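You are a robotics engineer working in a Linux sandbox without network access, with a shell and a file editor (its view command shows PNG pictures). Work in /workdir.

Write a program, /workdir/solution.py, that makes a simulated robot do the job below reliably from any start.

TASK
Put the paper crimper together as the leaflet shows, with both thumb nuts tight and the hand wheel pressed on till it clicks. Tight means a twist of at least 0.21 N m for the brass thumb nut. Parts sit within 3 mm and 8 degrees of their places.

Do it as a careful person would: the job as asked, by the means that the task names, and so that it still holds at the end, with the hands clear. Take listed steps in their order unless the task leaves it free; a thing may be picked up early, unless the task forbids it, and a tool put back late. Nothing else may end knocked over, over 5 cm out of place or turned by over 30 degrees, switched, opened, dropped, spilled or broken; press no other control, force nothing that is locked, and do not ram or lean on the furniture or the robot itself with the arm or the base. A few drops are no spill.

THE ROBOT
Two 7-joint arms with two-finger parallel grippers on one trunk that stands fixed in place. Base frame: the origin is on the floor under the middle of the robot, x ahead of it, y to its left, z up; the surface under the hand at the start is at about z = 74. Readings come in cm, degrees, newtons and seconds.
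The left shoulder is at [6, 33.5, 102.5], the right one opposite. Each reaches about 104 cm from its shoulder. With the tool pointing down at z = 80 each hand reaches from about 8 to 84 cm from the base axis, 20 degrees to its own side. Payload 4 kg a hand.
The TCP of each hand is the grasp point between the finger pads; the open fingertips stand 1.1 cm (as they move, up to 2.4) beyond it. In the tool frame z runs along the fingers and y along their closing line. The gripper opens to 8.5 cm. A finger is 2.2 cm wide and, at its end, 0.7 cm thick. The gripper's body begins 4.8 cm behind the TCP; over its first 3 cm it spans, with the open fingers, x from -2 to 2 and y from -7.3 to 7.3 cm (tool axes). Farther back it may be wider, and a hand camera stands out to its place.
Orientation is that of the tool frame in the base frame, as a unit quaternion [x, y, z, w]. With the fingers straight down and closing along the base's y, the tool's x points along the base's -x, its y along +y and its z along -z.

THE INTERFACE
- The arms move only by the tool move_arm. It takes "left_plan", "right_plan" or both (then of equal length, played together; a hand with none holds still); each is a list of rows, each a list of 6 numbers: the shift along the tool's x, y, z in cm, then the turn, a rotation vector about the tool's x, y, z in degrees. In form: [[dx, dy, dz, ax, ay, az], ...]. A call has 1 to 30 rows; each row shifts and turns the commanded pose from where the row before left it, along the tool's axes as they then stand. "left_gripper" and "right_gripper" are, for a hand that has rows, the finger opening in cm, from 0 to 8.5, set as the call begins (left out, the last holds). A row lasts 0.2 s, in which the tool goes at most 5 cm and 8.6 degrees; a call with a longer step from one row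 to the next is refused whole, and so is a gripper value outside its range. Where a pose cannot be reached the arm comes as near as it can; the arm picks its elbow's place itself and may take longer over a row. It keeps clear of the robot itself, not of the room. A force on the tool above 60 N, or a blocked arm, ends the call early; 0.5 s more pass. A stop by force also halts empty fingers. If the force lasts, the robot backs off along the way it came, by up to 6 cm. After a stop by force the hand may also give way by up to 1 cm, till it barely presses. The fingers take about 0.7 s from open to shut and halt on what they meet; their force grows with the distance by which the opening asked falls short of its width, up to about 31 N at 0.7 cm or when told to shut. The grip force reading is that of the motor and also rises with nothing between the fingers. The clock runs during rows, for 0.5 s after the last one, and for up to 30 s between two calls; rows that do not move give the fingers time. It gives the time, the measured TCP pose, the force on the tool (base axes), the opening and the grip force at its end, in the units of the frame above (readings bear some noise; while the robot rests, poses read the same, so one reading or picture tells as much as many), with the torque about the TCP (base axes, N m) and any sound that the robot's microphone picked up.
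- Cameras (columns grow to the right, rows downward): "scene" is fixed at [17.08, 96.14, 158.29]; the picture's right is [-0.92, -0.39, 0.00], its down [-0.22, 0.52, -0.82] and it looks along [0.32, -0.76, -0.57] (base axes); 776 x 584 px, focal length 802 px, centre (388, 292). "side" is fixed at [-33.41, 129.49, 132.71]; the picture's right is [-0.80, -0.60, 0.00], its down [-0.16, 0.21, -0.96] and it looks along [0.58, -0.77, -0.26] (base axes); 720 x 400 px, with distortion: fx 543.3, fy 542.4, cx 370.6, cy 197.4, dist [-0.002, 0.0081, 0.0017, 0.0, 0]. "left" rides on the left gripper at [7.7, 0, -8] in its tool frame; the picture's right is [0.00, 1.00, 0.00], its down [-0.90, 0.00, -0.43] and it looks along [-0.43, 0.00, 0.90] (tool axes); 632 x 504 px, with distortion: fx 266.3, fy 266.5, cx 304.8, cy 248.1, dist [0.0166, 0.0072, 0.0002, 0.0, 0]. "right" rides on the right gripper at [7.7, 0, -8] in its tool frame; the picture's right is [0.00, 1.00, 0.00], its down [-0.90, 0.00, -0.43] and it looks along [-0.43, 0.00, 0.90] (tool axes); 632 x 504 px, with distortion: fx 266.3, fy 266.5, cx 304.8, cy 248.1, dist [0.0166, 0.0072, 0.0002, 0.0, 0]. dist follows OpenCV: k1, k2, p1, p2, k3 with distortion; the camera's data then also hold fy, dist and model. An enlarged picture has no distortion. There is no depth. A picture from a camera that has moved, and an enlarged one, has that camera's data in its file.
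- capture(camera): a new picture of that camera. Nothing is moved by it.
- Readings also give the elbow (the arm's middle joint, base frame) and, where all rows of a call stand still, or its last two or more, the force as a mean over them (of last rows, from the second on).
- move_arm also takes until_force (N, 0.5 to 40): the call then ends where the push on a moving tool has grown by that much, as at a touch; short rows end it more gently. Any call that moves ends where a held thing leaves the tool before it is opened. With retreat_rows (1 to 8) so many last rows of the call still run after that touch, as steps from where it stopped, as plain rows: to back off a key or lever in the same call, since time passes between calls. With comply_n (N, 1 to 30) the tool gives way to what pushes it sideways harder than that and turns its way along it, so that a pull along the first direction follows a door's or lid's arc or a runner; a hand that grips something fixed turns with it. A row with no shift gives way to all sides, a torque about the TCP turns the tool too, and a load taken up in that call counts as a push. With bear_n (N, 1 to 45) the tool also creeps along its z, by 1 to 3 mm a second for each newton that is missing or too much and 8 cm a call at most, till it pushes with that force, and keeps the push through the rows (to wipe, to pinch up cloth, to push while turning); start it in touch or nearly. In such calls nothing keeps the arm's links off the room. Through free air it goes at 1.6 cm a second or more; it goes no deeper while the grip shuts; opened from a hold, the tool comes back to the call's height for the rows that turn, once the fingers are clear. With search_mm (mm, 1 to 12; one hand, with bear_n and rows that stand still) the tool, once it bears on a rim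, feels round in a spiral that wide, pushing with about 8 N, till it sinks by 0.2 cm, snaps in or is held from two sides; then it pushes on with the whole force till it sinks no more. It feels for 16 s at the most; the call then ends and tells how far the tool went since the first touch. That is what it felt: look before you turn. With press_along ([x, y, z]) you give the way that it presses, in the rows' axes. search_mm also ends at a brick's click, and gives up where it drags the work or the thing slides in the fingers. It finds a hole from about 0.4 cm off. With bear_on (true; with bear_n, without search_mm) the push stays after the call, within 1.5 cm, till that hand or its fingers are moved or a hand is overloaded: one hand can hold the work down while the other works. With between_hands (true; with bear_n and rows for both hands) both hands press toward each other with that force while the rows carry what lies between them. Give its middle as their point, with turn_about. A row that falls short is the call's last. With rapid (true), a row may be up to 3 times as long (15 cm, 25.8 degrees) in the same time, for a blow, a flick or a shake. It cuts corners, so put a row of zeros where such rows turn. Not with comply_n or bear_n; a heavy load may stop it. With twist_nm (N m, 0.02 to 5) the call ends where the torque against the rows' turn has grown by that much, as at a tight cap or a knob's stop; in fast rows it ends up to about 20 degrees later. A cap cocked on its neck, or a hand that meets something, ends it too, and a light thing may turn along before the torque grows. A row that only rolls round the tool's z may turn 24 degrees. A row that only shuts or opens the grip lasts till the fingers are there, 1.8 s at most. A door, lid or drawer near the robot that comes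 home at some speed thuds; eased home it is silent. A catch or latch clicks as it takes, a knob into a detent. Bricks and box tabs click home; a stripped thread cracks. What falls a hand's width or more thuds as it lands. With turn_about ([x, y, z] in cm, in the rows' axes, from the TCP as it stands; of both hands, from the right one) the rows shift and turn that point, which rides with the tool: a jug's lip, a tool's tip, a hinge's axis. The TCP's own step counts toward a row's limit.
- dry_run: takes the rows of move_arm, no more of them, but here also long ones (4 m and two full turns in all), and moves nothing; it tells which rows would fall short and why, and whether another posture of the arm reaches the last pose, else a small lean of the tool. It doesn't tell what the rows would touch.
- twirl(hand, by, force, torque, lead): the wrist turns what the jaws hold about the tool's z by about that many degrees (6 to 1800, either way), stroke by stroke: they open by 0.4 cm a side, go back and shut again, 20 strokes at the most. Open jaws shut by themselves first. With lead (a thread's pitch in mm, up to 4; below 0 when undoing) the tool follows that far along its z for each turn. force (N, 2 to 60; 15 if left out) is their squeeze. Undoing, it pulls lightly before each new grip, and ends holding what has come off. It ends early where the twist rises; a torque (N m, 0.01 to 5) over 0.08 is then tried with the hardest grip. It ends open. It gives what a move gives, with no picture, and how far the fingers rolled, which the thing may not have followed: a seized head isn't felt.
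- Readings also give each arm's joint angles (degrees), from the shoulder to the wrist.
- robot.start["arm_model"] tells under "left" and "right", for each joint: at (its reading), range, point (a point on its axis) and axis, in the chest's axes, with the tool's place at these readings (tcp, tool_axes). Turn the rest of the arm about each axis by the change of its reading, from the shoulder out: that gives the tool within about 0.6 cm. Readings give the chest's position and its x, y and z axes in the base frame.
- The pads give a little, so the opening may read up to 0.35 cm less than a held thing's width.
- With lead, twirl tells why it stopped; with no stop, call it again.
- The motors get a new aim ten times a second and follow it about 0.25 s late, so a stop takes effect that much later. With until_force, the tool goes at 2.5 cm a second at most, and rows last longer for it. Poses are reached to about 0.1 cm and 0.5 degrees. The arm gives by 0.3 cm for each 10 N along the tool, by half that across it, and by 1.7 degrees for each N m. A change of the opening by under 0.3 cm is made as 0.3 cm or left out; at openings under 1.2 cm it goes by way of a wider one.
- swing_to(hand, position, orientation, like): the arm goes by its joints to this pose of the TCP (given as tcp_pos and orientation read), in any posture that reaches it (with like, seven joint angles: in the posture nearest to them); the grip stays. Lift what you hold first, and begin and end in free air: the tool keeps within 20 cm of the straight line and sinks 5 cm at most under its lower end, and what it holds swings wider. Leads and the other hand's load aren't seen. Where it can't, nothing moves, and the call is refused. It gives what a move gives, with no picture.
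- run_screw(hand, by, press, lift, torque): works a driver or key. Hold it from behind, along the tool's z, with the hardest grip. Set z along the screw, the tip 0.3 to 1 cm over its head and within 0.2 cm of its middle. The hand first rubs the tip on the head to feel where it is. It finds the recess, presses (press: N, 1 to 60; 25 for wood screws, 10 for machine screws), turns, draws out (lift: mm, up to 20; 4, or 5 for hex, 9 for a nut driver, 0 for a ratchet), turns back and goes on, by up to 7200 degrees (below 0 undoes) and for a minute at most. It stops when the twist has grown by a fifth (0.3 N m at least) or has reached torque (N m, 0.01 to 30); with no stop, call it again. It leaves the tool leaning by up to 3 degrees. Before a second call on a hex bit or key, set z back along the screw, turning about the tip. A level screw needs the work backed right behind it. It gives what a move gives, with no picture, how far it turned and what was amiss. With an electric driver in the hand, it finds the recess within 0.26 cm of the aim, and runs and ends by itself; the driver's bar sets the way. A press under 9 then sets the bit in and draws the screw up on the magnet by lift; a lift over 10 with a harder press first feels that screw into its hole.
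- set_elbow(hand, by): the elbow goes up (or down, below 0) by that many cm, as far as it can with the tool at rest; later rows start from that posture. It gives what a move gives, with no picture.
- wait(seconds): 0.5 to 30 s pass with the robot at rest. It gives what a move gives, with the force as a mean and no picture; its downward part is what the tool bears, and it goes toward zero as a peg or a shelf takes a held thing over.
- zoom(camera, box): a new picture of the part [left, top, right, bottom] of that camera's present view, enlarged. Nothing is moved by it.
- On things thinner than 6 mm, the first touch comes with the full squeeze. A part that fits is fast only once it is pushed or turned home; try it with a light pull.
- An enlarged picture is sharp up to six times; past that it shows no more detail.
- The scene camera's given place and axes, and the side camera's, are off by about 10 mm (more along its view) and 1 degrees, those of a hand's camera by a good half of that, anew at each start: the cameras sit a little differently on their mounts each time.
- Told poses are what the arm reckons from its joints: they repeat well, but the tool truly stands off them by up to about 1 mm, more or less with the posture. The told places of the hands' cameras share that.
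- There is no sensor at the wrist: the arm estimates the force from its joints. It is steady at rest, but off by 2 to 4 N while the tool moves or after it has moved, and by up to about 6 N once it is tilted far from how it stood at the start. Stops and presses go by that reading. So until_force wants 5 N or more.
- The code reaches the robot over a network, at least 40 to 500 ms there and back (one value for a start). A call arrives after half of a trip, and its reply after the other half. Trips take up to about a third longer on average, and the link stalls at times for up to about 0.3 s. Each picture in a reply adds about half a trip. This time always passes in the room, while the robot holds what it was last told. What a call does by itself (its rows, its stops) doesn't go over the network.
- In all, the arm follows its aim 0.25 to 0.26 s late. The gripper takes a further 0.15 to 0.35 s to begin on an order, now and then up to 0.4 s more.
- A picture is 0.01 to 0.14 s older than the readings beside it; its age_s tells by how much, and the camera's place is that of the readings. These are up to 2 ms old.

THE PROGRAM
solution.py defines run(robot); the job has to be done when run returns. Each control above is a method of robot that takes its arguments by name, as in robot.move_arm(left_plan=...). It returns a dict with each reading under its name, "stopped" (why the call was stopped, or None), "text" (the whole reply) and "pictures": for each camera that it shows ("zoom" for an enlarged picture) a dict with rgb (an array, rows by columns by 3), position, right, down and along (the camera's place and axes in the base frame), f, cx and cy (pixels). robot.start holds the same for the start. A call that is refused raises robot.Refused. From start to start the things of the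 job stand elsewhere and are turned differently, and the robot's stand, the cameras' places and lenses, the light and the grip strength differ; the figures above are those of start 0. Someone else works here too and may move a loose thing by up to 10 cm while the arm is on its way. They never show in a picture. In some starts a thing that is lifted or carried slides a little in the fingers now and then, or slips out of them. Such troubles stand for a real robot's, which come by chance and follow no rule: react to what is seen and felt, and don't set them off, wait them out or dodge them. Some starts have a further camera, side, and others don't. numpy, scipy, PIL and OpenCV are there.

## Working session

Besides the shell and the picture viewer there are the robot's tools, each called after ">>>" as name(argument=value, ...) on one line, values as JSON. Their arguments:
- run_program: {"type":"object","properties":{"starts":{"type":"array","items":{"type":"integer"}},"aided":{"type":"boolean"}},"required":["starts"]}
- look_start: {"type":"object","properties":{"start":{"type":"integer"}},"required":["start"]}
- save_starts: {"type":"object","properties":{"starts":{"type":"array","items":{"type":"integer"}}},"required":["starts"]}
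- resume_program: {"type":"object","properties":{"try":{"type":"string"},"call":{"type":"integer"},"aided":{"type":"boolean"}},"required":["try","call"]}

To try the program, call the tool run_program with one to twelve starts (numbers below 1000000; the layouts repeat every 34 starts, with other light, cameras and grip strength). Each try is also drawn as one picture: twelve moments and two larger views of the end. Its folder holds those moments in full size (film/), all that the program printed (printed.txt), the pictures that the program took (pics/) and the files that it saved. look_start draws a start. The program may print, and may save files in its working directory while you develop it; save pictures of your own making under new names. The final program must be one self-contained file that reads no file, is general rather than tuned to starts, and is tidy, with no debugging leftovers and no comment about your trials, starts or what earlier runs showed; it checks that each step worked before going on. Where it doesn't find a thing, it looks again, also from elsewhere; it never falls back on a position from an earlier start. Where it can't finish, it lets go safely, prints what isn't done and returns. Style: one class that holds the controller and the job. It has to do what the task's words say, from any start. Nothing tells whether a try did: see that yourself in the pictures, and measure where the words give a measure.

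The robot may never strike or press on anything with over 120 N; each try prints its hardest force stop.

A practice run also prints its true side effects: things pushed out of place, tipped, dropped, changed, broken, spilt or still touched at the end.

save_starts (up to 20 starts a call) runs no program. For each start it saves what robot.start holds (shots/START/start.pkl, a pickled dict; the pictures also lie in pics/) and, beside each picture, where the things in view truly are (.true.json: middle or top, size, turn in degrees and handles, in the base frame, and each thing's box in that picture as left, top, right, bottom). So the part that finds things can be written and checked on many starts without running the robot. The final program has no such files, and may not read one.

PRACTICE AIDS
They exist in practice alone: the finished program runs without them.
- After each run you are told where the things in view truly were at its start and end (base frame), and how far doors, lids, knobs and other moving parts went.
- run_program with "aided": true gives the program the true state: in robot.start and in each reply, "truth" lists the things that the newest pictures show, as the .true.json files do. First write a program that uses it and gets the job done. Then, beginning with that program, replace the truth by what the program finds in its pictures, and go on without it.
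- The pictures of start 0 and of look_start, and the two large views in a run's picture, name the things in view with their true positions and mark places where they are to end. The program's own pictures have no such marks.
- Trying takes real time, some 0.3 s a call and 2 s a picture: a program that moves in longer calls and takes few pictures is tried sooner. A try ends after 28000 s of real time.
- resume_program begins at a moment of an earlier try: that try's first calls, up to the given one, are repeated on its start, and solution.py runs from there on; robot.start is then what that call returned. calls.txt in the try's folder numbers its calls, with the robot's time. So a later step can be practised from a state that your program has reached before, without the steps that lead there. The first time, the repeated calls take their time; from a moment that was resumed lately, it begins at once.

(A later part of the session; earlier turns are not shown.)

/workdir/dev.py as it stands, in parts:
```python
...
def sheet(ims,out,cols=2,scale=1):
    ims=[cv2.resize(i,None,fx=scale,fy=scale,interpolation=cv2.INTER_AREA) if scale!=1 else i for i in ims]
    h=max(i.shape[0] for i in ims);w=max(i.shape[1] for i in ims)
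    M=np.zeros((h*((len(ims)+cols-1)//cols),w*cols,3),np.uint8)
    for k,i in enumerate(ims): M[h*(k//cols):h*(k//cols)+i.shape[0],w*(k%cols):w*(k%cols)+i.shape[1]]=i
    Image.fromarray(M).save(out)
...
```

>>> run_program(starts=[0,1,2,3,4,5,8,12,14,15,17,18], aided=true)

```text
start 0: the program ran to its end; ended at 51 s after 23 calls; force stops 0; side effects: none; picture: runs/008_start0/film.png
truly, at the start (base frame, cm): wooden feed block middle [58.5, 11.5, 76.6], turned -90.0 degrees; wooden feed block middle [58.9, -31.3, 76.6], turned 105.0 degrees; purple crimping roller middle [78.8, 17.0, 76.7], turned -4.0 degrees; teal crimping roller middle [78.8, -30.1, 76.7], turned 0.0 degrees; bearing block middle [57.3, 31.1, 75.4], turned 81.0 degrees; bearing block middle [65.4, 32.3, 75.1], turned 147.0 degrees; bearing block middle [53.0, 9.1, 75.0], turned -80.0 degrees; bearing block middle [63.5, 22.2, 75.9], turned 126.0 degrees; crimper bridge middle [71.5, 17.0, 76.3], turned -90.0 degrees; brass thumb nut middle [66.1, -27.9, 75.6], turned -127.0 degrees; brass thumb nut middle [63.3, 6.4, 75.6], turned -2.0 degrees; red hand wheel middle [70.0, -37.4, 77.1], turned 0.0 degrees; crimper frame middle [64.5, -6.5, 80.4], turned -90.0 degrees; crimper project board middle [69.0, -6.5, 75.7], turned -90.0 degrees
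truly, at the end (base frame, cm): wooden feed block middle [58.5, 11.5, 76.6], turned -90.0 degrees; wooden feed block middle [58.9, -31.3, 76.6], turned 105.0 degrees; purple crimping roller middle [78.8, 17.0, 76.7], turned -4.0 degrees; teal crimping roller middle [78.8, -30.1, 76.7], turned 0.0 degrees; bearing block middle [57.3, 31.1, 75.4], turned 81.0 degrees; bearing block middle [65.4, 32.3, 75.1], turned 147.0 degrees; bearing block middle [53.0, 9.1, 75.0], turned -80.0 degrees; bearing block middle [63.5, 22.2, 75.9], turned 126.0 degrees; crimper bridge middle [71.5, 17.0, 76.3], turned -90.0 degrees; brass thumb nut middle [66.1, -27.9, 75.6], turned -127.0 degrees; brass thumb nut middle [63.3, 6.4, 75.6], turned -2.0 degrees; red hand wheel middle [70.0, -37.4, 77.1], turned 0.0 degrees
right [ 36. -44. 102.] [0.11 0.38] [44. 19. 69.] [-52.6, 5.3, -34.7, 107.2, 3.3, 68.3, 16.4]
left [ 56.5   1.4 111.5] [0.04 0.36] [ 70.  32. 100.] [31.3, 39.5, -1.9, 36.9, 1.4, 99.3, -32.7]
left [64.3 -0.9 99.5] [0.12 0.72] [ 70. -83.  86.] [23.9, 51.9, -20.6, 36.9, 16.2, 86.3, 78.2]
left [55.  -3.7 94.7] [0.05 0.44] [59. 15. 56.] [43.5, 36.7, 1.7, 75.8, 12.9, 55.5, -14.5]
left [59.2 -8.4 99.5] [0.07 0.26] [70. 83. 86.] [41.8, 51.0, 13.1, 36.9, -10.3, 86.6, -78.9]
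left [ 63.7  16.5 105.7] [0.05 0.43] [69. 16. 97.] [17.3, 43.0, 4.5, 40.8, -3.3, 96.4, -14.0]
left [ 36.  44. 102.] [0.17 0.54] [ 44. -19.  69.] [-8.6, 3.0, 12.8, 108.7, -1.0, 68.2, 21.4]
right [ 56.5  -1.4 111.5] [0.21 0.1 ] [ 70. -32. 100.] [20.7, 43.2, -38.4, 35.6, 27.0, 102.2, -42.5]
right [61.8 -2.6 99.8] [0.19 0.3 ] [ 70. -84.  92.] [20.6, 52.3, -28.1, 37.5, 22.0, 93.6, -92.2]
right [54.6 -8.6 94.6] [0.03 0.51] [ 51. -15.  46.] [3.2, 34.4, -44.9, 92.3, 43.4, 55.0, -38.9]
right [ 65.7 -11.1  99.8] [0.09 0.41] [70. 84. 92.] [6.6, 58.3, -58.1, 35.6, 47.0, 99.9, 68.2]
right [ 63.7 -29.5 105.7] [0.12 0.49] [67. -4. 93.] [-13.7, 45.0, -47.6, 47.9, 31.9, 96.7, -20.1]
right [ 36. -44. 102.] [0.07 0.16] [44. 19. 69.] [-74.8, 9.7, -61.7, 106.5, 9.1, 69.1, 10.2]

start 1: the program ran to its end; ended at 50 s after 23 calls; force stops 0; side effects: none; picture: runs/008_start1/film.png
truly, at the start (base frame, cm): wooden feed block middle [57.8, 12.8, 76.2], turned -96.0 degrees; wooden feed block middle [60.5, -30.0, 76.6], turned 95.0 degrees; purple crimping roller middle [83.8, 17.0, 76.7], turned -1.0 degrees; teal crimping roller middle [83.8, -30.1, 76.7], turned 4.0 degrees; bearing block middle [73.4, 31.5, 75.1], turned 171.0 degrees; bearing block middle [62.2, 25.1, 75.9], turned 165.0 degrees; bearing block middle [64.0, 15.8, 75.9], turned -122.0 degrees; bearing block middle [69.3, 24.0, 75.9], turned 71.0 degrees; crimper bridge middle [76.5, 17.0, 76.3], turned -90.0 degrees; brass thumb nut middle [77.5, -42.4, 75.6], turned 148.0 degrees; brass thumb nut middle [72.0, -20.1, 75.6], turned 8.0 degrees; red hand wheel middle [75.0, -37.4, 77.1], turned 0.0 degrees; crimper frame middle [69.5, -6.5, 80.4], turned -90.0 degrees; crimper project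 board middle [74.0, -6.5, 75.7], turned -90.0 degrees
truly, at the end (base frame, cm): wooden feed block middle [57.8, 12.8, 76.2], turned -96.0 degrees; wooden feed block middle [60.5, -30.0, 76.6], turned 95.0 degrees; purple crimping roller middle [83.8, 17.0, 76.7], turned -1.0 degrees; teal crimping roller middle [83.8, -30.1, 76.7], turned 4.0 degrees; bearing block middle [73.4, 31.5, 75.1], turned 171.0 degrees; bearing block middle [62.2, 25.1, 75.9], turned 165.0 degrees; bearing block middle [64.0, 15.8, 75.9], turned -122.0 degrees; bearing block middle [69.3, 24.0, 75.9], turned 71.0 degrees; crimper bridge middle [76.5, 17.0, 76.3], turned -90.0 degrees; brass thumb nut middle [77.5, -42.4, 75.6], turned 148.0 degrees; brass thumb nut middle [72.0, -20.1, 75.6], turned 8.0 degrees; red hand wheel middle [75.0, -37.4, 77.1], turned 0.0 degrees
right [ 36. -44. 102.] [0.07 0.34] [44. 19. 69.] [-47.2, 5.2, -28.9, 107.0, 2.6, 68.7, 17.2]
left [ 56.5   1.4 111.5] [0.07 0.17] [ 70.  32. 100.] [34.0, 39.3, 6.2, 37.3, -4.2, 99.2, -30.2]
left [67.7 -0.1 99.2] [0.12 0.3 ] [ 70. -83.  82.] [24.2, 52.3, -12.9, 36.1, 10.5, 81.8, 79.7]
left [59.9 -3.8 94.7] [0.04 0.4 ] [62. 13. 60.] [44.5, 41.7, 10.2, 66.6, 4.4, 58.5, -7.7]
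left [62.9 -7.7 99.2] [0.09 0.18] [70. 83. 82.] [41.6, 51.5, 20.4, 37.6, -16.9, 81.9, -76.2]
left [ 66.9  17.  105.4] [0.21 0.64] [70. 15. 95.] [18.0, 46.0, 11.5, 35.8, -8.6, 95.4, -10.5]
left [ 36.  44. 102.] [0.2  0.43] [ 44. -19.  69.] [-0.8, 3.1, 21.0, 108.8, -1.5, 68.2, 22.2]
right [ 56.5  -1.4 111.5] [0.07 0.22] [ 70. -32. 100.] [21.5, 43.1, -35.9, 35.5, 25.4, 102.0, -42.0]
right [65.3 -3.3 99.6] [0.16 0.33] [ 70. -84.  88.] [19.1, 52.2, -25.8, 37.1, 21.1, 88.6, -90.9]
right [59.5 -8.5 94.6] [0.14 0.32] [ 55. -13.  49.] [5.7, 38.5, -40.4, 82.7, 41.3, 57.8, -33.4]
right [ 68.9 -11.7  99.6] [0.12 0.38] [70. 84. 88.] [5.2, 57.9, -55.3, 35.9, 45.6, 94.0, 68.1]
right [ 67.9 -29.6 105.6] [0.14 0.2 ] [70. -4. 97.] [-8.3, 50.2, -43.8, 34.8, 33.4, 100.4, -15.5]
right [ 36. -44. 102.] [0.14 0.5 ] [44. 19. 69.] [-72.0, 8.5, -57.9, 106.6, 7.9, 69.0, 11.8]

start 2: the program ran to its end; ended at 48 s after 23 calls; force stops 0; side effects: none; picture: runs/008_start2/film.png
truly, at the start (base frame, cm): wooden feed block middle [53.5, 26.5, 76.6], turned -90.0 degrees; wooden feed block middle [51.4, -15.9, 76.6], turned -17.0 degrees; purple crimping roller middle [73.8, 32.0, 76.7], turned -4.0 degrees; teal crimping roller middle [73.8, -15.1, 76.7], turned 0.0 degrees; bearing block middle [47.8, 30.2, 75.0], turned -13.0 degrees; bearing block middle [58.0, 45.3, 75.6], turned -125.0 degrees; bearing block middle [52.6, 37.2, 75.9], turned -56.0 degrees; bearing block middle [59.8, 22.3, 75.9], turned -90.0 degrees; crimper bridge middle [66.5, 32.0, 76.3], turned -90.0 degrees; brass thumb nut middle [48.2, 0.9, 74.7], turned 149.0 degrees; brass thumb nut middle [50.7, -5.3, 75.6], turned -168.0 degrees; red hand wheel middle [65.0, -22.4, 77.1],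 turned 0.0 degrees; crimper frame middle [59.5, 8.5, 80.4], turned -90.0 degrees; crimper project board middle [64.0, 8.5, 75.7], turned -90.0 degrees
truly, at the end (base frame, cm): wooden feed block middle [53.5, 26.5, 76.6], turned -90.0 degrees; wooden feed block middle [51.4, -15.9, 76.6], turned -17.0 degrees; purple crimping roller middle [73.8, 32.0, 76.7], turned -4.0 degrees; teal crimping roller middle [73.8, -15.1, 76.7], turned 0.0 degrees; bearing block middle [47.8, 30.2, 75.0], turned -13.0 degrees; bearing block middle [58.0, 45.3, 75.6], turned -125.0 degrees; bearing block middle [52.6, 37.2, 75.9], turned -56.0 degrees; bearing block middle [59.8, 22.3, 75.9], turned -90.0 degrees; crimper bridge middle [66.5, 32.0, 76.3], turned -90.0 degrees; brass thumb nut middle [48.2, 0.9, 74.7], turned 149.0 degrees; brass thumb nut middle [50.7, -5.3, 75.6], turned -168.0 degrees; red hand wheel middle [65.0, -22.4, 77.1], turned 0.0 degrees
right [ 36. -44. 102.] [0.09 0.41] [44. 19. 69.] [-26.2, 3.9, -6.2, 107.4, 0.5, 68.8, 19.4]
left [ 56.5   1.4 111.5] [0.08 0.14] [ 70.  32. 100.] [38.5, 39.9, 20.4, 37.1, -13.8, 100.5, -26.0]
left [60.7 13.1 99.8] [0.09 0.24] [ 65. -85.  83.] [19.7, 39.8, -0.2, 57.8, -0.1, 82.2, 85.3]
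left [49.6 10.6 94.6] [0.11 0.29] [47. 18. 43.] [50.0, 21.7, 23.3, 103.3, 0.0, 41.8, -4.4]
left [56.8  4.6 99.8] [0.04 0.18] [65. 85. 83.] [44.8, 42.1, 35.2, 58.6, -22.7, 85.4, -70.2]
left [ 58.7  31.5 105.7] [0.06 0.16] [63.  2. 86.] [15.0, 31.2, 25.6, 64.1, -13.0, 87.3, 8.1]
left [ 36.  44. 102.] [0.09 0.34] [ 44. -19.  69.] [9.2, 3.2, 31.6, 108.9, -2.1, 68.3, 23.3]
right [ 56.5  -1.4 111.5] [0.2  0.17] [ 70. -32. 100.] [25.7, 40.9, -19.8, 35.8, 13.5, 100.6, -37.3]
right [55.  10.8 99.7] [0.15 0.23] [ 70. -84.  90.] [38.5, 50.8, -10.7, 37.3, 8.7, 88.7, -86.7]
right [50.2  5.4 94.8] [0.1  0.37] [ 57. -18.  55.] [34.3, 35.9, -22.9, 80.7, 32.1, 58.3, -29.1]
right [60.6  3.5 99.7] [0.05 0.39] [70. 84. 90.] [22.7, 55.6, -43.0, 35.2, 34.9, 93.4, 71.7]
right [ 58.7 -14.5 105.7] [0.04 0.26] [ 66. -20.  90.] [8.5, 37.4, -23.9, 54.2, 14.1, 90.7, -27.7]
right [ 36. -44. 102.] [0.04 0.26] [44. 19. 69.] [-36.3, 4.3, -16.9, 107.3, 1.1, 68.5, 19.2]

start 3: the program ran to its end; ended at 45 s after 23 calls; force stops 0; side effects: none; picture: runs/008_start3/film.png
truly, at the start (base frame, cm): wooden feed block middle [50.3, 28.0, 76.6], turned 83.0 degrees; wooden feed block middle [53.6, -21.8, 76.6], turned -133.0 degrees; purple crimping roller middle [73.8, 32.0, 76.7], turned -3.0 degrees; teal crimping roller middle [73.8, -15.1, 76.7], turned 1.0 degrees; bearing block middle [51.6, 46.4, 75.0], turned -159.0 degrees; bearing block middle [72.9, 46.5, 75.3], turned -144.0 degrees; bearing block middle [50.1, 36.1, 75.9], turned -90.0 degrees; bearing block middle [58.1, 36.4, 75.9], turned 139.0 degrees; crimper bridge middle [66.5, 32.0, 76.3], turned -90.0 degrees; brass thumb nut middle [54.0, -7.4, 75.6], turned -79.0 degrees; brass thumb nut middle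 [70.0, -29.2, 74.7], turned 162.0 degrees; red hand wheel middle [65.0, -22.4, 77.1], turned 0.0 degrees; crimper frame middle [59.5, 8.5, 80.4], turned -90.0 degrees; crimper project board middle [64.0, 8.5, 75.7], turned -90.0 degrees
truly, at the end (base frame, cm): wooden feed block middle [50.3, 28.0, 76.6], turned 83.0 degrees; wooden feed block middle [53.6, -21.8, 76.6], turned -133.0 degrees; purple crimping roller middle [73.8, 32.0, 76.7], turned -3.0 degrees; teal crimping roller middle [73.8, -15.1, 76.7], turned 1.0 degrees; bearing block middle [51.6, 46.4, 75.0], turned -159.0 degrees; bearing block middle [72.9, 46.5, 75.3], turned -144.0 degrees; bearing block middle [50.1, 36.1, 75.9], turned -90.0 degrees; bearing block middle [58.1, 36.4, 75.9], turned 139.0 degrees; crimper bridge middle [66.5, 32.0, 76.3], turned -90.0 degrees; brass thumb nut middle [54.0, -7.4, 75.6], turned -79.0 degrees; brass thumb nut middle [70.0, -29.2, 74.7], turned 162.0 degrees; red hand wheel middle [65.0, -22.4, 77.1], turned 0.0 degrees
right [ 36. -44. 102.] [0.1  0.43] [44. 19. 69.] [2.3, 3.3, 24.3, 108.3, -1.6, 68.9, 22.2]
left [ 56.5   1.4 111.5] [0.08 0.31] [ 70.  32. 100.] [34.4, 39.6, 7.2, 36.9, -4.6, 99.8, -29.7]
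left [60.7 13.1 99.8] [0.05 0.19] [ 65. -85.  83.] [13.4, 41.0, -14.3, 56.7, 9.3, 83.2, 79.6]
left [49.6 10.6 94.6] [0.06 0.34] [47. 18. 43.] [39.4, 20.8, 9.1, 103.6, 8.2, 41.2, -11.9]
left [56.8  4.6 99.8] [0.05 0.62] [65. 85. 83.] [39.5, 40.8, 22.6, 57.7, -14.2, 84.2, -75.5]
left [ 58.7  31.5 105.7] [0.09 0.58] [63.  2. 86.] [8.6, 30.5, 13.7, 63.8, -7.3, 86.3, 4.1]
left [ 36.  44. 102.] [0.1  0.47] [ 44. -19.  69.] [-3.1, 3.3, 18.4, 108.5, -1.2, 68.5, 21.5]
right [ 56.5  -1.4 111.5] [0.09 0.17] [ 70. -32. 100.] [35.2, 39.3, 9.8, 37.2, -6.5, 99.7, -29.2]
right [55.  10.8 99.7] [0.04 0.16] [ 70. -84.  90.] [46.7, 50.2, 16.1, 38.4, -12.5, 88.9, -78.3]
right [50.2  5.4 94.8] [0.13 0.18] [ 57. -18.  55.] [51.0, 33.9, 6.2, 80.8, 10.7, 54.0, -13.5]
right [60.6  3.5 99.7] [0.19 0.47] [70. 84. 90.] [28.8, 51.0, -17.0, 37.5, 13.5, 88.9, 78.9]
right [ 58.7 -14.5 105.7] [0.12 0.16] [ 66. -20.  90.] [21.5, 35.6, 5.3, 54.5, -3.2, 90.1, -17.1]
right [ 36. -44. 102.] [0.11 0.28] [44. 19. 69.] [-6.5, 3.4, 15.2, 108.0, -1.2, 68.8, 22.2]

start 4: the program ran to its end; ended at 43 s after 23 calls; force stops 0; side effects: none; picture: runs/008_start4/film.png
truly, at the start (base frame, cm): wooden feed block middle [59.1, 27.3, 76.5], turned 179.0 degrees; wooden feed block middle [58.4, -17.5, 76.4], turned -146.0 degrees; purple crimping roller middle [83.8, 27.0, 76.7], turned -2.0 degrees; teal crimping roller middle [83.8, -20.1, 76.7], turned 3.0 degrees; bearing block middle [70.1, 27.8, 75.9], turned -49.0 degrees; bearing block middle [69.4, 41.5, 75.1], turned 11.0 degrees; bearing block middle [75.6, 40.5, 75.6], turned 95.0 degrees; bearing block middle [60.2, 20.5, 75.9], turned -73.0 degrees; crimper bridge middle [76.5, 27.0, 76.3], turned -90.0 degrees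; brass thumb nut middle [64.5, -27.5, 75.6], turned 45.0 degrees; brass thumb nut middle [69.5, -28.5, 75.6], turned 104.0 degrees; red hand wheel middle [75.0, -27.4, 77.1], turned 0.0 degrees; crimper frame middle [69.5, 3.5, 80.4], turned -90.0 degrees; crimper project board middle [74.0, 3.5, 75.7], turned -90.0 degrees
truly, at the end (base frame, cm): wooden feed block middle [59.1, 27.3, 76.5], turned 179.0 degrees; wooden feed block middle [58.4, -17.5, 76.4], turned -146.0 degrees; purple crimping roller middle [83.8, 27.0, 76.7], turned -2.0 degrees; teal crimping roller middle [83.8, -20.1, 76.7], turned 3.0 degrees; bearing block middle [70.1, 27.8, 75.9], turned -49.0 degrees; bearing block middle [69.4, 41.5, 75.1], turned 11.0 degrees; bearing block middle [75.6, 40.5, 75.6], turned 95.0 degrees; bearing block middle [60.2, 20.5, 75.9], turned -73.0 degrees; crimper bridge middle [76.5, 27.0, 76.3], turned -90.0 degrees; brass thumb nut middle [64.5, -27.5, 75.6], turned 45.0 degrees; brass thumb nut middle [69.5, -28.5, 75.6], turned 104.0 degrees; red hand wheel middle [75.0, -27.4, 77.1], turned 0.0 degrees
right [ 36. -44. 102.] [0.12 0.57] [44. 19. 69.] [-16.2, 3.7, 5.0, 108.0, -0.7, 68.5, 21.2]
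left [ 56.5   1.4 111.5] [0.09 0.17] [ 70.  32. 100.] [29.1, 39.9, -8.8, 36.5, 6.1, 99.7, -34.5]
left [68.7  8.9 99.6] [0.09 0.17] [ 70. -83.  87.] [13.8, 52.8, -24.9, 36.1, 20.0, 87.8, 76.6]
left [59.6  5.6 94.6] [0.09 0.15] [57. 13. 51.] [28.0, 34.4, -5.8, 80.6, 16.0, 51.5, -15.7]
left [64.8  0.7 99.6] [0.07 0.23] [70. 83. 87.] [31.0, 51.0, 7.7, 36.4, -6.1, 87.3, -80.6]
left [ 67.7  26.6 105.6] [0.04 0.59] [70.  6. 97.] [5.0, 45.6, -2.0, 36.2, 1.0, 96.5, -5.7]
left [ 36.  44. 102.] [0.23 0.81] [ 44. -19.  69.] [-17.2, 2.9, 3.1, 108.5, 0.0, 68.0, 19.7]
right [ 56.5  -1.4 111.5] [0.27 0.51] [ 70. -32. 100.] [29.2, 40.2, -9.3, 36.6, 6.8, 99.7, -34.7]
right [63.5  5.2 99.4] [0.09 0.39] [ 70. -83.  83.] [33.6, 50.9, -0.1, 37.3, 0.5, 82.5, -82.4]
right [59.8  1.  94.6] [0.05 0.21] [ 60. -13.  57.] [30.6, 40.2, -12.5, 70.4, 22.1, 58.4, -18.9]
right [68.  -2.6 99.4] [0.06 0.16] [70. 83. 83.] [17.1, 54.0, -32.1, 36.4, 26.7, 84.7, 74.0]
right [ 67.2 -19.8 105.5] [0.04 0.51] [ 70. -13.  96.] [7.4, 46.4, -15.5, 36.0, 11.4, 95.8, -16.9]
right [ 36. -44. 102.] [0.31 0.68] [44. 19. 69.] [-33.5, 4.2, -13.6, 107.3, 1.0, 68.3, 20.1]

start 5: the program ran to its end; ended at 44 s after 23 calls; force stops 0; side effects: none; picture: runs/008_start5/film.png
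truly, at the start (base frame, cm): wooden feed block middle [49.7, 8.3, 76.6], turned -161.0 degrees; wooden feed block middle [50.4, -24.2, 76.6], turned 28.0 degrees; purple crimping roller middle [73.8, 17.0, 76.7], turned -4.0 degrees; teal crimping roller middle [73.8, -30.1, 76.7], turned 1.0 degrees; bearing block middle [67.7, 30.1, 75.7], turned 93.0 degrees; bearing block middle [59.4, 7.6, 75.9], turned -70.0 degrees; bearing block middle [57.0, 18.5, 75.9], turned -94.0 degrees; bearing block middle [63.1, 32.1, 75.1], turned 170.0 degrees; crimper bridge middle [66.5, 17.0, 76.3], turned -90.0 degrees; brass thumb nut middle [66.5, -32.9, 75.6], turned -18.0 degrees; brass thumb nut middle [48.4, -35.8, 74.7], turned 1.0 degrees; red hand wheel middle [65.0, -37.4, 77.1], turned 0.0 degrees; crimper frame middle [59.5, -6.5, 80.4], turned -90.0 degrees; crimper project board middle [64.0, -6.5, 75.7], turned -90.0 degrees
truly, at the end (base frame, cm): wooden feed block middle [49.7, 8.3, 76.6], turned -161.0 degrees; wooden feed block middle [50.4, -24.2, 76.6], turned 28.0 degrees; purple crimping roller middle [73.8, 17.0, 76.7], turned -4.0 degrees; teal crimping roller middle [73.8, -30.1, 76.7], turned 1.0 degrees; bearing block middle [67.7, 30.1, 75.7], turned 93.0 degrees; bearing block middle [59.4, 7.6, 75.9], turned -70.0 degrees; bearing block middle [57.0, 18.5, 75.9], turned -94.0 degrees; bearing block middle [63.1, 32.1, 75.1], turned 170.0 degrees; crimper bridge middle [66.5, 17.0, 76.3], turned -90.0 degrees; brass thumb nut middle [66.5, -32.9, 75.6], turned -18.0 degrees; brass thumb nut middle [48.4, -35.8, 74.7], turned 1.0 degrees; red hand wheel middle [65.0, -37.4, 77.1], turned 0.0 degrees
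right [ 36. -44. 102.] [0.09 0.2 ] [44. 19. 69.] [-50.7, 5.1, -32.8, 107.1, 3.0, 68.5, 16.8]
left [ 56.5   1.4 111.5] [0.08 0.31] [ 70.  32. 100.] [33.6, 39.8, 5.1, 36.4, -3.5, 100.1, -30.5]
left [60.9 -1.8 99.7] [0.1  0.27] [ 70. -84.  91.] [27.8, 51.2, -15.2, 36.8, 11.8, 90.6, 80.0]
left [50.1 -3.5 94.7] [0.03 0.5 ] [55. 18. 53.] [51.3, 31.9, 8.6, 84.6, 9.5, 51.6, -13.3]
left [55.4 -9.2 99.7] [0.08 0.44] [70. 84. 91.] [46.3, 50.8, 19.5, 37.3, -15.0, 91.5, -77.5]
left [ 58.7  16.5 105.7] [0.13 0.16] [65. 18. 89.] [23.8, 34.4, 13.6, 56.8, -7.8, 89.4, -12.4]
left [ 36.  44. 102.] [0.15 0.41] [ 44. -19.  69.] [0.8, 3.1, 22.7, 108.8, -1.7, 68.3, 22.5]
right [ 56.5  -1.4 111.5] [0.19 0.36] [ 70. -32. 100.] [20.6, 43.5, -38.5, 35.3, 27.2, 102.3, -42.7]
right [56.7 -2.7 99.8] [0.1  0.27] [ 66. -84.  84.] [18.7, 44.2, -29.1, 54.1, 19.7, 85.6, -94.9]
right [49.6 -8.8 94.6] [0.12 0.2 ] [ 48. -18.  44.] [4.1, 29.5, -45.5, 100.0, 42.1, 52.8, -41.0]
right [ 60.9 -11.   99.8] [0.05 0.17] [66. 84. 84.] [0.3, 52.9, -61.9, 53.0, 44.6, 93.5, 61.6]
right [ 58.7 -29.5 105.7] [0.08 0.53] [63. -4. 86.] [-18.3, 36.9, -45.7, 62.3, 25.4, 89.8, -21.6]
right [ 36. -44. 102.] [0.15 0.43] [44. 19. 69.] [-65.9, 7.6, -50.7, 106.4, 6.6, 69.0, 13.3]

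start 8: the program ran to its end; ended at 48 s after 23 calls; force stops 0; side effects: none; picture: runs/008_start8/film.png
truly, at the start (base frame, cm): wooden feed block middle [49.6, 19.5, 76.6], turned 161.0 degrees; wooden feed block middle [53.6, -32.8, 76.6], turned 25.0 degrees; purple crimping roller middle [73.8, 22.0, 76.7], turned -1.0 degrees; teal crimping roller middle [73.8, -25.1, 76.7], turned 4.0 degrees; bearing block middle [52.6, 29.0, 75.9], turned -97.0 degrees; bearing block middle [48.7, 11.4, 75.4], turned -110.0 degrees; bearing block middle [59.4, 22.2, 75.9], turned -140.0 degrees; bearing block middle [55.6, -15.9, 75.9], turned 100.0 degrees; crimper bridge middle [66.5, 22.0, 76.3], turned -90.0 degrees; brass thumb nut middle [60.8, -20.3, 75.6], turned 32.0 degrees; brass thumb nut middle [53.1, -25.9, 75.6], turned 12.0 degrees; red hand wheel middle [65.0, -32.4, 77.1], turned 0.0 degrees; crimper frame middle [59.5, -1.5, 80.4], turned -90.0 degrees; crimper project board middle [64.0, -1.5, 75.7], turned -90.0 degrees
truly, at the end (base frame, cm): wooden feed block middle [49.6, 19.5, 76.6], turned 161.0 degrees; wooden feed block middle [53.6, -32.8, 76.6], turned 25.0 degrees; purple crimping roller middle [73.8, 22.0, 76.7], turned -1.0 degrees; teal crimping roller middle [73.8, -25.1, 76.7], turned 4.0 degrees; bearing block middle [52.6, 29.0, 75.9], turned -97.0 degrees; bearing block middle [48.7, 11.4, 75.4], turned -110.0 degrees; bearing block middle [59.4, 22.2, 75.9], turned -140.0 degrees; bearing block middle [55.6, -15.9, 75.9], turned 100.0 degrees; crimper bridge middle [66.5, 22.0, 76.3], turned -90.0 degrees; brass thumb nut middle [60.8, -20.3, 75.6], turned 32.0 degrees; brass thumb nut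 middle [53.1, -25.9, 75.6], turned 12.0 degrees; red hand wheel middle [65.0, -32.4, 77.1], turned 0.0 degrees
right [ 36. -44. 102.] [0.06 0.28] [44. 19. 69.] [-45.2, 5.1, -26.8, 107.0, 2.3, 68.6, 17.6]
left [ 56.5   1.4 111.5] [0.06 0.22] [ 70.  32. 100.] [32.0, 39.6, 0.4, 36.8, -0.2, 99.5, -31.8]
left [61.4  2.8 99.8] [0.11 0.27] [ 69. -84.  91.] [22.5, 50.0, -19.2, 40.0, 14.6, 91.4, 78.6]
left [49.9  1.2 94.7] [0.05 0.43] [52. 19. 49.] [43.6, 27.7, 2.5, 91.7, 13.1, 48.2, -16.0]
left [56.3 -4.9 99.8] [0.09 0.52] [69. 84. 91.] [42.1, 48.8, 15.3, 41.0, -11.1, 91.5, -79.3]
left [ 58.7  21.5 105.7] [0.08 0.81] [64. 13. 88.] [15.1, 32.0, 6.0, 60.8, -3.5, 86.9, -9.3]
left [ 36.  44. 102.] [0.23 0.57] [ 44. -19.  69.] [-6.7, 3.3, 14.4, 108.0, -0.7, 69.2, 20.9]
right [ 56.5  -1.4 111.5] [0.18 0.42] [ 70. -32. 100.] [21.7, 43.0, -34.7, 35.6, 24.7, 101.8, -41.7]
right [56.4  2.1 99.8] [0.1  0.37] [ 68. -84.  88.] [25.3, 47.9, -26.3, 45.9, 18.9, 89.2, -93.1]
right [49.8 -4.1 94.7] [0.1  0.36] [ 50. -19.  47.] [13.1, 31.4, -40.7, 94.7, 40.8, 54.8, -38.6]
right [61.2 -5.9 99.8] [0.07 0.28] [68. 84. 88.] [9.0, 54.6, -57.1, 45.0, 43.6, 95.6, 65.2]
right [ 58.7 -24.5 105.7] [0.05 0.11] [ 63. -10.  87.] [-11.0, 37.1, -42.5, 60.7, 24.0, 90.1, -25.2]
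right [ 36. -44. 102.] [0.05 0.11] [44. 19. 69.] [-60.7, 6.5, -44.4, 106.6, 5.0, 68.7, 14.7]

start 12: the program ran to its end; ended at 47 s after 23 calls; force stops 0; side effects: none; picture: runs/008_start12/film.png
truly, at the start (base frame, cm): wooden feed block middle [49.7, 17.8, 76.6], turned -99.0 degrees; wooden feed block middle [53.7, -18.5, 76.6], turned -35.0 degrees; purple crimping roller middle [68.8, 22.0, 76.7], turned -5.0 degrees; teal crimping roller middle [68.8, -25.1, 76.7], turned 1.0 degrees; bearing block middle [47.8, 29.9, 75.9], turned 80.0 degrees; bearing block middle [74.3, 28.6, 75.5], turned 34.0 degrees; bearing block middle [56.0, 27.3, 75.9], turned 73.0 degrees; bearing block middle [42.9, -12.1, 75.0], turned -10.0 degrees; crimper bridge middle [61.5, 22.0, 76.3], turned -90.0 degrees; brass thumb nut middle [49.5, -30.4, 75.6], turned -166.0 degrees; brass thumb nut middle [60.7, -38.8, 74.9], turned 28.0 degrees; red hand wheel middle [60.0, -32.4, 77.1], turned 0.0 degrees; crimper frame middle [54.5, -1.5, 80.4], turned -90.0 degrees; crimper project board middle [59.0, -1.5, 75.7], turned -90.0 degrees
truly, at the end (base frame, cm): wooden feed block middle [49.7, 17.8, 76.6], turned -99.0 degrees; wooden feed block middle [53.7, -18.5, 76.6], turned -35.0 degrees; purple crimping roller middle [68.8, 22.0, 76.7], turned -5.0 degrees; teal crimping roller middle [68.8, -25.1, 76.7], turned 1.0 degrees; bearing block middle [47.8, 29.9, 75.9], turned 80.0 degrees; bearing block middle [74.3, 28.6, 75.5], turned 34.0 degrees; bearing block middle [56.0, 27.3, 75.9], turned 73.0 degrees; bearing block middle [42.9, -12.1, 75.0], turned -10.0 degrees; crimper bridge middle [61.5, 22.0, 76.3], turned -90.0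 degrees; brass thumb nut middle [49.5, -30.4, 75.6], turned -166.0 degrees; brass thumb nut middle [60.7, -38.8, 74.9], turned 28.0 degrees; red hand wheel middle [60.0, -32.4, 77.1], turned 0.0 degrees
right [ 36. -44. 102.] [0.1  0.34] [44. 19. 69.] [-31.7, 4.0, -11.7, 107.8, 0.6, 68.2, 19.7]
left [ 56.5   1.4 111.5] [0.05 0.28] [ 70.  32. 100.] [32.4, 39.6, 1.9, 36.7, -1.4, 99.6, -31.4]
left [56.6  2.7 99.8] [0.06 0.24] [ 66. -85.  84.] [22.0, 43.1, -21.0, 54.1, 14.3, 85.1, 76.9]
left [45.   1.4 94.7] [0.06 0.51] [49. 22. 47.] [47.4, 23.4, 1.5, 99.0, 16.3, 46.2, -20.3]
left [51.1 -4.8 99.8] [0.14 0.43] [66. 85. 84.] [46.2, 41.4, 14.3, 55.6, -9.2, 84.3, -78.8]
left [ 53.7  21.5 105.7] [0.09 0.5 ] [60. 14. 83.] [17.2, 24.9, 6.5, 72.4, -3.2, 82.6, -10.6]
left [ 36.  44. 102.] [0.16 0.43] [ 44. -19.  69.] [-5.0, 3.3, 16.2, 108.1, -0.8, 68.8, 21.2]
right [ 56.5  -1.4 111.5] [0.27 0.55] [ 70. -32. 100.] [24.6, 41.7, -23.9, 35.7, 16.8, 100.7, -38.8]
right [51.3  1.9 99.8] [0.05 0.13] [ 64. -85.  82.] [29.7, 39.4, -16.5, 60.1, 10.4, 81.7, -90.5]
right [44.9 -4.3 94.7] [0.09 0.37] [ 47. -22.  45.] [21.5, 24.5, -30.9, 101.7, 33.8, 49.9, -35.6]
right [56.4 -5.8 99.8] [0.09 0.2 ] [64. 85. 82.] [7.2, 47.0, -51.4, 59.0, 34.9, 87.8, 64.0]
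right [ 53.7 -24.5 105.7] [0.08 0.47] [ 59. -11.  82.] [-8.2, 26.9, -30.2, 73.1, 13.3, 83.0, -20.7]
right [ 36. -44. 102.] [0.1  0.43] [44. 19. 69.] [-40.5, 4.8, -22.1, 106.9, 2.2, 69.0, 17.5]

start 14: the program ran to its end; ended at 47 s after 23 calls; force stops 0; side effects: none; picture: runs/008_start14/film.png
truly, at the start (base frame, cm): wooden feed block middle [58.8, 20.3, 76.4], turned 28.0 degrees; wooden feed block middle [60.3, -10.0, 76.6], turned -170.0 degrees; purple crimping roller middle [83.8, 27.0, 76.7], turned -5.0 degrees; teal crimping roller middle [83.8, -20.1, 76.7], turned 0.0 degrees; bearing block middle [75.8, 38.7, 75.9], turned 30.0 degrees; bearing block middle [68.6, 19.9, 75.9], turned 163.0 degrees; bearing block middle [69.8, 25.7, 75.9], turned 90.0 degrees; bearing block middle [58.9, 30.4, 75.4], turned 108.0 degrees; crimper bridge middle [76.5, 27.0, 76.3], turned -90.0 degrees; brass thumb nut middle [61.2, -22.1, 75.6], turned -96.0 degrees; brass thumb nut middle [68.6, -34.3, 74.7], turned 142.0 degrees; red hand wheel middle [75.0, -27.4, 77.1], turned 0.0 degrees; crimper frame middle [69.5, 3.5, 80.4], turned -90.0 degrees; crimper project board middle [74.0, 3.5, 75.7], turned -90.0 degrees
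truly, at the end (base frame, cm): wooden feed block middle [58.8, 20.3, 76.4], turned 28.0 degrees; wooden feed block middle [60.3, -10.0, 76.6], turned -170.0 degrees; purple crimping roller middle [83.8, 27.0, 76.7], turned -5.0 degrees; teal crimping roller middle [83.8, -20.1, 76.7], turned 0.0 degrees; bearing block middle [75.8, 38.7, 75.9], turned 30.0 degrees; bearing block middle [68.6, 19.9, 75.9], turned 163.0 degrees; bearing block middle [69.8, 25.7, 75.9], turned 90.0 degrees; bearing block middle [58.9, 30.4, 75.4], turned 108.0 degrees; crimper bridge middle [76.5, 27.0, 76.3], turned -90.0 degrees; brass thumb nut middle [61.2, -22.1, 75.6], turned -96.0 degrees; brass thumb nut middle [68.6, -34.3, 74.7], turned 142.0 degrees; red hand wheel middle [75.0, -27.4, 77.1], turned 0.0 degrees
right [ 36. -44. 102.] [0.12 0.43] [44. 19. 69.] [-38.4, 4.2, -19.5, 107.4, 1.7, 68.6, 18.1]
left [ 56.5   1.4 111.5] [0.11 0.17] [ 70.  32. 100.] [19.0, 44.7, -46.3, 35.7, 33.3, 103.1, -44.9]
left [68.7  8.9 99.6] [0.08 0.49] [ 70. -83.  87.] [7.0, 59.0, -59.8, 35.4, 49.9, 93.9, 67.5]
left [59.6  5.6 94.6] [0.08 0.32] [57. 13. 51.] [7.3, 41.9, -45.0, 79.4, 46.0, 61.9, -36.0]
left [64.8  0.7 99.6] [0.11 0.24] [70. 83. 87.] [20.6, 53.6, -30.9, 36.0, 25.8, 88.7, -92.4]
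left [ 67.7  26.6 105.6] [0.12 0.49] [70.  6. 97.] [-5.3, 49.6, -40.4, 35.3, 30.1, 99.2, -16.9]
left [ 36.  44. 102.] [0.2 0.5] [ 44. -19.  69.] [-67.9, 7.2, -52.7, 106.8, 6.4, 68.8, 12.9]
right [ 56.5  -1.4 111.5] [0.11 0.11] [ 70. -32. 100.] [23.2, 41.8, -28.7, 36.0, 20.1, 100.9, -40.0]
right [63.5  5.2 99.4] [0.06 0.27] [ 70. -83.  83.] [27.9, 52.6, -20.2, 36.3, 17.0, 83.7, -88.4]
right [59.8  1.  94.6] [0.12 0.4 ] [ 60. -13.  57.] [21.2, 43.0, -31.5, 70.3, 37.2, 62.4, -28.3]
right [68.  -2.6 99.4] [0.17 0.36] [70. 83. 83.] [14.1, 57.3, -49.0, 35.4, 41.7, 88.4, 69.3]
right [ 67.2 -19.8 105.5] [0.06 0.48] [ 70. -13.  96.] [2.4, 48.4, -33.9, 35.8, 25.2, 97.1, -21.6]
right [ 36. -44. 102.] [0.19 0.11] [44. 19. 69.] [-56.9, 6.0, -39.7, 106.5, 4.1, 69.0, 15.7]

start 15: the program ran to its end; ended at 50 s after 23 calls; force stops 0; side effects: none; picture: runs/008_start15/film.png
truly, at the start (base frame, cm): wooden feed block middle [49.0, 26.7, 76.4], turned -122.0 degrees; wooden feed block middle [48.2, -8.5, 76.3], turned 122.0 degrees; purple crimping roller middle [73.8, 32.0, 76.7], turned -4.0 degrees; teal crimping roller middle [73.8, -15.1, 76.7], turned 0.0 degrees; bearing block middle [58.0, 27.7, 75.9], turned 65.0 degrees; bearing block middle [55.0, 37.1, 75.9], turned -173.0 degrees; bearing block middle [51.4, 46.9, 75.1], turned 173.0 degrees; bearing block middle [60.7, 22.5, 75.9], turned 148.0 degrees; crimper bridge middle [66.5, 32.0, 76.3], turned -90.0 degrees; brass thumb nut middle [50.8, -20.3, 75.6], turned 98.0 degrees; brass thumb nut middle [56.3, -28.9, 74.7], turned -17.0 degrees; red hand wheel middle [65.0, -22.4, 77.1], turned 0.0 degrees; crimper frame middle [59.5, 8.5, 80.4], turned -90.0 degrees; crimper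 project board middle [64.0, 8.5, 75.7], turned -90.0 degrees
truly, at the end (base frame, cm): wooden feed block middle [49.0, 26.7, 76.4], turned -122.0 degrees; wooden feed block middle [48.2, -8.5, 76.3], turned 122.0 degrees; purple crimping roller middle [73.8, 32.0, 76.7], turned -4.0 degrees; teal crimping roller middle [73.8, -15.1, 76.7], turned 0.0 degrees; bearing block middle [58.0, 27.7, 75.9], turned 65.0 degrees; bearing block middle [55.0, 37.1, 75.9], turned -173.0 degrees; bearing block middle [51.4, 46.9, 75.1], turned 173.0 degrees; bearing block middle [60.7, 22.5, 75.9], turned 148.0 degrees; crimper bridge middle [66.5, 32.0, 76.3], turned -90.0 degrees; brass thumb nut middle [50.8, -20.3, 75.6], turned 98.0 degrees; brass thumb nut middle [56.3, -28.9, 74.7], turned -17.0 degrees; red hand wheel middle [65.0, -22.4, 77.1], turned 0.0 degrees
right [ 36. -44. 102.] [0.07 0.38] [44. 19. 69.] [-25.0, 3.7, -5.0, 107.8, 0.4, 68.4, 19.5]
left [ 56.5   1.4 111.5] [0.12 0.22] [ 70.  32. 100.] [31.3, 39.7, -1.9, 36.8, 1.3, 99.6, -32.5]
left [60.7 13.1 99.8] [0.1  0.34] [ 65. -85.  83.] [9.8, 41.9, -22.8, 56.7, 14.9, 83.8, 76.5]
left [49.6 10.6 94.6] [0.05 0.4 ] [47. 18. 43.] [32.4, 20.8, -0.9, 103.4, 14.7, 41.9, -18.1]
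left [56.8  4.6 99.8] [0.09 0.69] [65. 85. 83.] [35.1, 40.5, 13.3, 57.0, -8.2, 83.8, -78.9]
left [ 58.7  31.5 105.7] [0.12 0.47] [63.  2. 86.] [2.7, 30.4, 2.9, 63.8, -2.0, 85.9, 0.0]
left [ 36.  44. 102.] [0.09 0.23] [ 44. -19.  69.] [-12.7, 3.3, 8.0, 108.3, -0.3, 68.3, 20.8]
right [ 56.5  -1.4 111.5] [0.19 0.4 ] [ 70. -32. 100.] [25.7, 40.2, -18.8, 37.1, 12.7, 99.5, -37.0]
right [55.  10.8 99.7] [0.09 0.18] [ 70. -84.  90.] [38.9, 50.7, -9.7, 37.4, 7.9, 88.9, -86.6]
right [50.2  5.4 94.8] [0.13 0.4 ] [ 57. -18.  55.] [34.4, 36.2, -22.4, 79.5, 30.8, 59.1, -27.8]
right [60.6  3.5 99.7] [0.07 0.47] [70. 84. 90.] [22.9, 54.5, -40.9, 36.9, 33.3, 91.9, 72.1]
right [ 58.7 -14.5 105.7] [0.09 0.5 ] [ 66. -20.  90.] [8.6, 37.1, -23.5, 54.7, 13.7, 90.3, -27.9]
right [ 36. -44. 102.] [0.15 0.26] [44. 19. 69.] [-33.5, 4.2, -14.4, 107.2, 1.4, 68.8, 18.7]

start 17: the program ran to its end; ended at 45 s after 23 calls; force stops 0; side effects: none; picture: runs/008_start17/film.png
truly, at the start (base frame, cm): wooden feed block middle [48.4, 21.9, 76.4], turned 44.0 degrees; wooden feed block middle [63.9, -20.1, 76.6], turned 91.0 degrees; purple crimping roller middle [73.8, 27.0, 76.7], turned -4.0 degrees; teal crimping roller middle [73.8, -20.1, 76.7], turned 2.0 degrees; bearing block middle [80.0, 34.4, 75.0], turned -101.0 degrees; bearing block middle [54.2, 33.9, 75.9], turned 23.0 degrees; bearing block middle [65.8, 39.3, 75.9], turned -126.0 degrees; bearing block middle [55.4, 39.5, 75.9], turned -72.0 degrees; crimper bridge middle [66.5, 27.0, 76.3], turned -90.0 degrees; brass thumb nut middle [54.2, -27.2, 75.6], turned 128.0 degrees; brass thumb nut middle [48.1, -15.9, 74.7], turned -79.0 degrees; red hand wheel middle [65.0, -27.4, 77.1], turned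 0.0 degrees; crimper frame middle [59.5, 3.5, 80.4], turned -90.0 degrees; crimper project board middle [64.0, 3.5, 75.7], turned -90.0 degrees
truly, at the end (base frame, cm): wooden feed block middle [48.4, 21.9, 76.4], turned 44.0 degrees; wooden feed block middle [63.9, -20.1, 76.6], turned 91.0 degrees; purple crimping roller middle [73.8, 27.0, 76.7], turned -4.0 degrees; teal crimping roller middle [73.8, -20.1, 76.7], turned 2.0 degrees; bearing block middle [80.0, 34.4, 75.0], turned -101.0 degrees; bearing block middle [54.2, 33.9, 75.9], turned 23.0 degrees; bearing block middle [65.8, 39.3, 75.9], turned -126.0 degrees; bearing block middle [55.4, 39.5, 75.9], turned -72.0 degrees; crimper bridge middle [66.5, 27.0, 76.3], turned -90.0 degrees; brass thumb nut middle [54.2, -27.2, 75.6], turned 128.0 degrees; brass thumb nut middle [48.1, -15.9, 74.7], turned -79.0 degrees; red hand wheel middle [65.0, -27.4, 77.1], turned 0.0 degrees
right [ 36. -44. 102.] [0.14 0.26] [44. 19. 69.] [-37.2, 4.3, -17.7, 107.1, 1.2, 68.8, 19.0]
left [ 56.5   1.4 111.5] [0.11 0.17] [ 70.  32. 100.] [33.5, 39.4, 4.5, 37.0, -3.1, 99.5, -30.6]
left [61.1  8.  99.8] [0.2  0.37] [ 67. -84.  86.] [17.9, 44.8, -16.4, 49.9, 11.8, 86.5, 78.7]
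left [49.7  6.  94.6] [0.13 0.38] [49. 19. 46.] [41.4, 24.1, 5.2, 97.7, 11.0, 44.9, -14.6]
left [56.5 -0.1 99.8] [0.05 0.17] [67. 84. 86.] [41.2, 44.0, 20.0, 51.2, -13.7, 86.7, -76.4]
left [ 58.7  26.5 105.7] [0.13 0.62] [63.  8. 87.] [12.1, 31.1, 10.1, 62.4, -5.4, 87.0, -2.5]
left [ 36.  44. 102.] [0.23 0.58] [ 44. -19.  69.] [-4.1, 3.0, 16.6, 108.4, -0.6, 68.5, 20.7]
right [ 56.5  -1.4 111.5] [0.33 0.36] [ 70. -32. 100.] [23.4, 42.1, -27.6, 35.4, 19.4, 101.2, -39.6]
right [56.1  6.8 99.7] [0.05 0.18] [ 70. -84.  93.] [32.6, 51.5, -19.9, 37.2, 15.6, 92.5, -89.8]
right [50.   0.6 94.7] [0.18 0.4 ] [ 53. -18.  51.] [23.7, 33.9, -33.0, 87.8, 37.9, 56.9, -35.4]
right [61.4 -0.9 99.7] [0.12 0.6 ] [70. 84. 93.] [17.5, 56.6, -50.7, 36.0, 40.6, 97.4, 70.4]
right [ 58.7 -19.5 105.7] [0.08 0.49] [ 64. -15.  88.] [-2.0, 36.9, -35.1, 58.3, 20.2, 89.9, -27.9]
right [ 36. -44. 102.] [0.12 0.16] [44. 19. 69.] [-50.5, 5.1, -32.5, 107.0, 3.0, 68.6, 17.0]

start 18: the program ran to its end; ended at 51 s after 23 calls; force stops 0; side effects: none; picture: runs/008_start18/film.png
truly, at the start (base frame, cm): wooden feed block middle [49.8, 35.6, 76.3], turned 176.0 degrees; wooden feed block middle [55.5, -36.3, 76.6], turned 18.0 degrees; purple crimping roller middle [73.8, 22.0, 76.7], turned -3.0 degrees; teal crimping roller middle [73.8, -25.1, 76.7], turned 3.0 degrees; bearing block middle [47.9, 17.2, 75.3], turned 46.0 degrees; bearing block middle [55.0, 27.6, 75.9], turned -149.0 degrees; bearing block middle [48.7, 23.9, 75.5], turned 130.0 degrees; bearing block middle [56.4, 19.1, 75.9], turned 123.0 degrees; crimper bridge middle [66.5, 22.0, 76.3], turned -90.0 degrees; brass thumb nut middle [48.9, -24.5, 74.9], turned -139.0 degrees; brass thumb nut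 middle [57.5, -24.8, 75.6], turned -47.0 degrees; red hand wheel middle [65.0, -32.4, 77.1], turned 0.0 degrees; crimper frame middle [59.5, -1.5, 80.4], turned -90.0 degrees; crimper project board middle [64.0, -1.5, 75.7], turned -90.0 degrees
truly, at the end (base frame, cm): wooden feed block middle [49.8, 35.6, 76.3], turned 176.0 degrees; wooden feed block middle [55.5, -36.3, 76.6], turned 18.0 degrees; purple crimping roller middle [73.8, 22.0, 76.7], turned -3.0 degrees; teal crimping roller middle [73.8, -25.1, 76.7], turned 3.0 degrees; bearing block middle [47.9, 17.2, 75.3], turned 46.0 degrees; bearing block middle [55.0, 27.6, 75.9], turned -149.0 degrees; bearing block middle [48.7, 23.9, 75.5], turned 130.0 degrees; bearing block middle [56.4, 19.1, 75.9], turned 123.0 degrees; crimper bridge middle [66.5, 22.0, 76.3], turned -90.0 degrees; brass thumb nut middle [48.9, -24.5, 74.9], turned -139.0 degrees; brass thumb nut middle [57.5, -24.8, 75.6], turned -47.0 degrees; red hand wheel middle [65.0, -32.4, 77.1], turned 0.0 degrees
right [ 36. -44. 102.] [0.11 0.28] [44. 19. 69.] [-33.2, 4.1, -13.7, 107.7, 1.1, 68.2, 18.9]
left [ 56.5   1.4 111.5] [0.11 0.28] [ 70.  32. 100.] [32.1, 39.5, 0.8, 37.0, -0.8, 99.5, -31.6]
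left [61.4  2.8 99.8] [0.17 0.26] [ 69. -84.  91.] [22.6, 49.8, -18.8, 40.0, 14.3, 91.5, 78.7]
left [49.9  1.2 94.7] [0.07 0.1 ] [52. 19. 49.] [44.2, 27.8, 3.0, 91.7, 13.2, 48.2, -16.3]
left [56.3 -4.9 99.8] [0.04 0.17] [69. 84. 91.] [42.1, 48.6, 15.5, 41.2, -11.4, 91.3, -78.8]
left [ 58.7  21.5 105.7] [0.16 0.16] [64. 13. 88.] [15.7, 32.3, 6.6, 60.4, -3.5, 87.4, -10.1]
left [ 36.  44. 102.] [0.19 0.16] [ 44. -19.  69.] [-6.7, 3.4, 14.9, 108.0, -0.9, 68.8, 21.9]
right [ 56.5  -1.4 111.5] [0.24 0.15] [ 70. -32. 100.] [24.0, 41.3, -25.4, 35.9, 17.6, 100.7, -39.0]
right [56.4  2.1 99.8] [0.13 0.27] [ 68. -84.  88.] [28.6, 46.6, -17.0, 46.7, 12.4, 87.9, -89.9]
right [49.8 -4.1 94.7] [0.1  0.32] [ 50. -19.  47.] [18.5, 29.3, -31.7, 94.5, 34.6, 52.5, -33.8]
right [61.2 -5.9 99.8] [0.07 0.19] [68. 84. 88.] [10.2, 52.8, -50.4, 45.4, 37.9, 93.7, 67.5]
right [ 58.7 -24.5 105.7] [0.03 0.62] [ 63. -10.  87.] [-6.3, 34.5, -30.8, 61.2, 16.6, 88.1, -20.6]
right [ 36. -44. 102.] [0.2  0.62] [44. 19. 69.] [-46.5, 4.8, -28.2, 107.0, 2.7, 68.5, 18.0]
```

```bash
cd /workdir && cat > t8.py <<'E'
from dev import *
ims=[]
for s in (0,4,12,18):
    log=pickle.load(open(f'runs/008_start{s}/log.pkl','rb'))
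    ims+=[log[i][3]['rgb'] for i in (1,5,10)]
sheet(ims,'v/a.png',3,.8)
E
python3 t8.py
```

```text
(no output)
```

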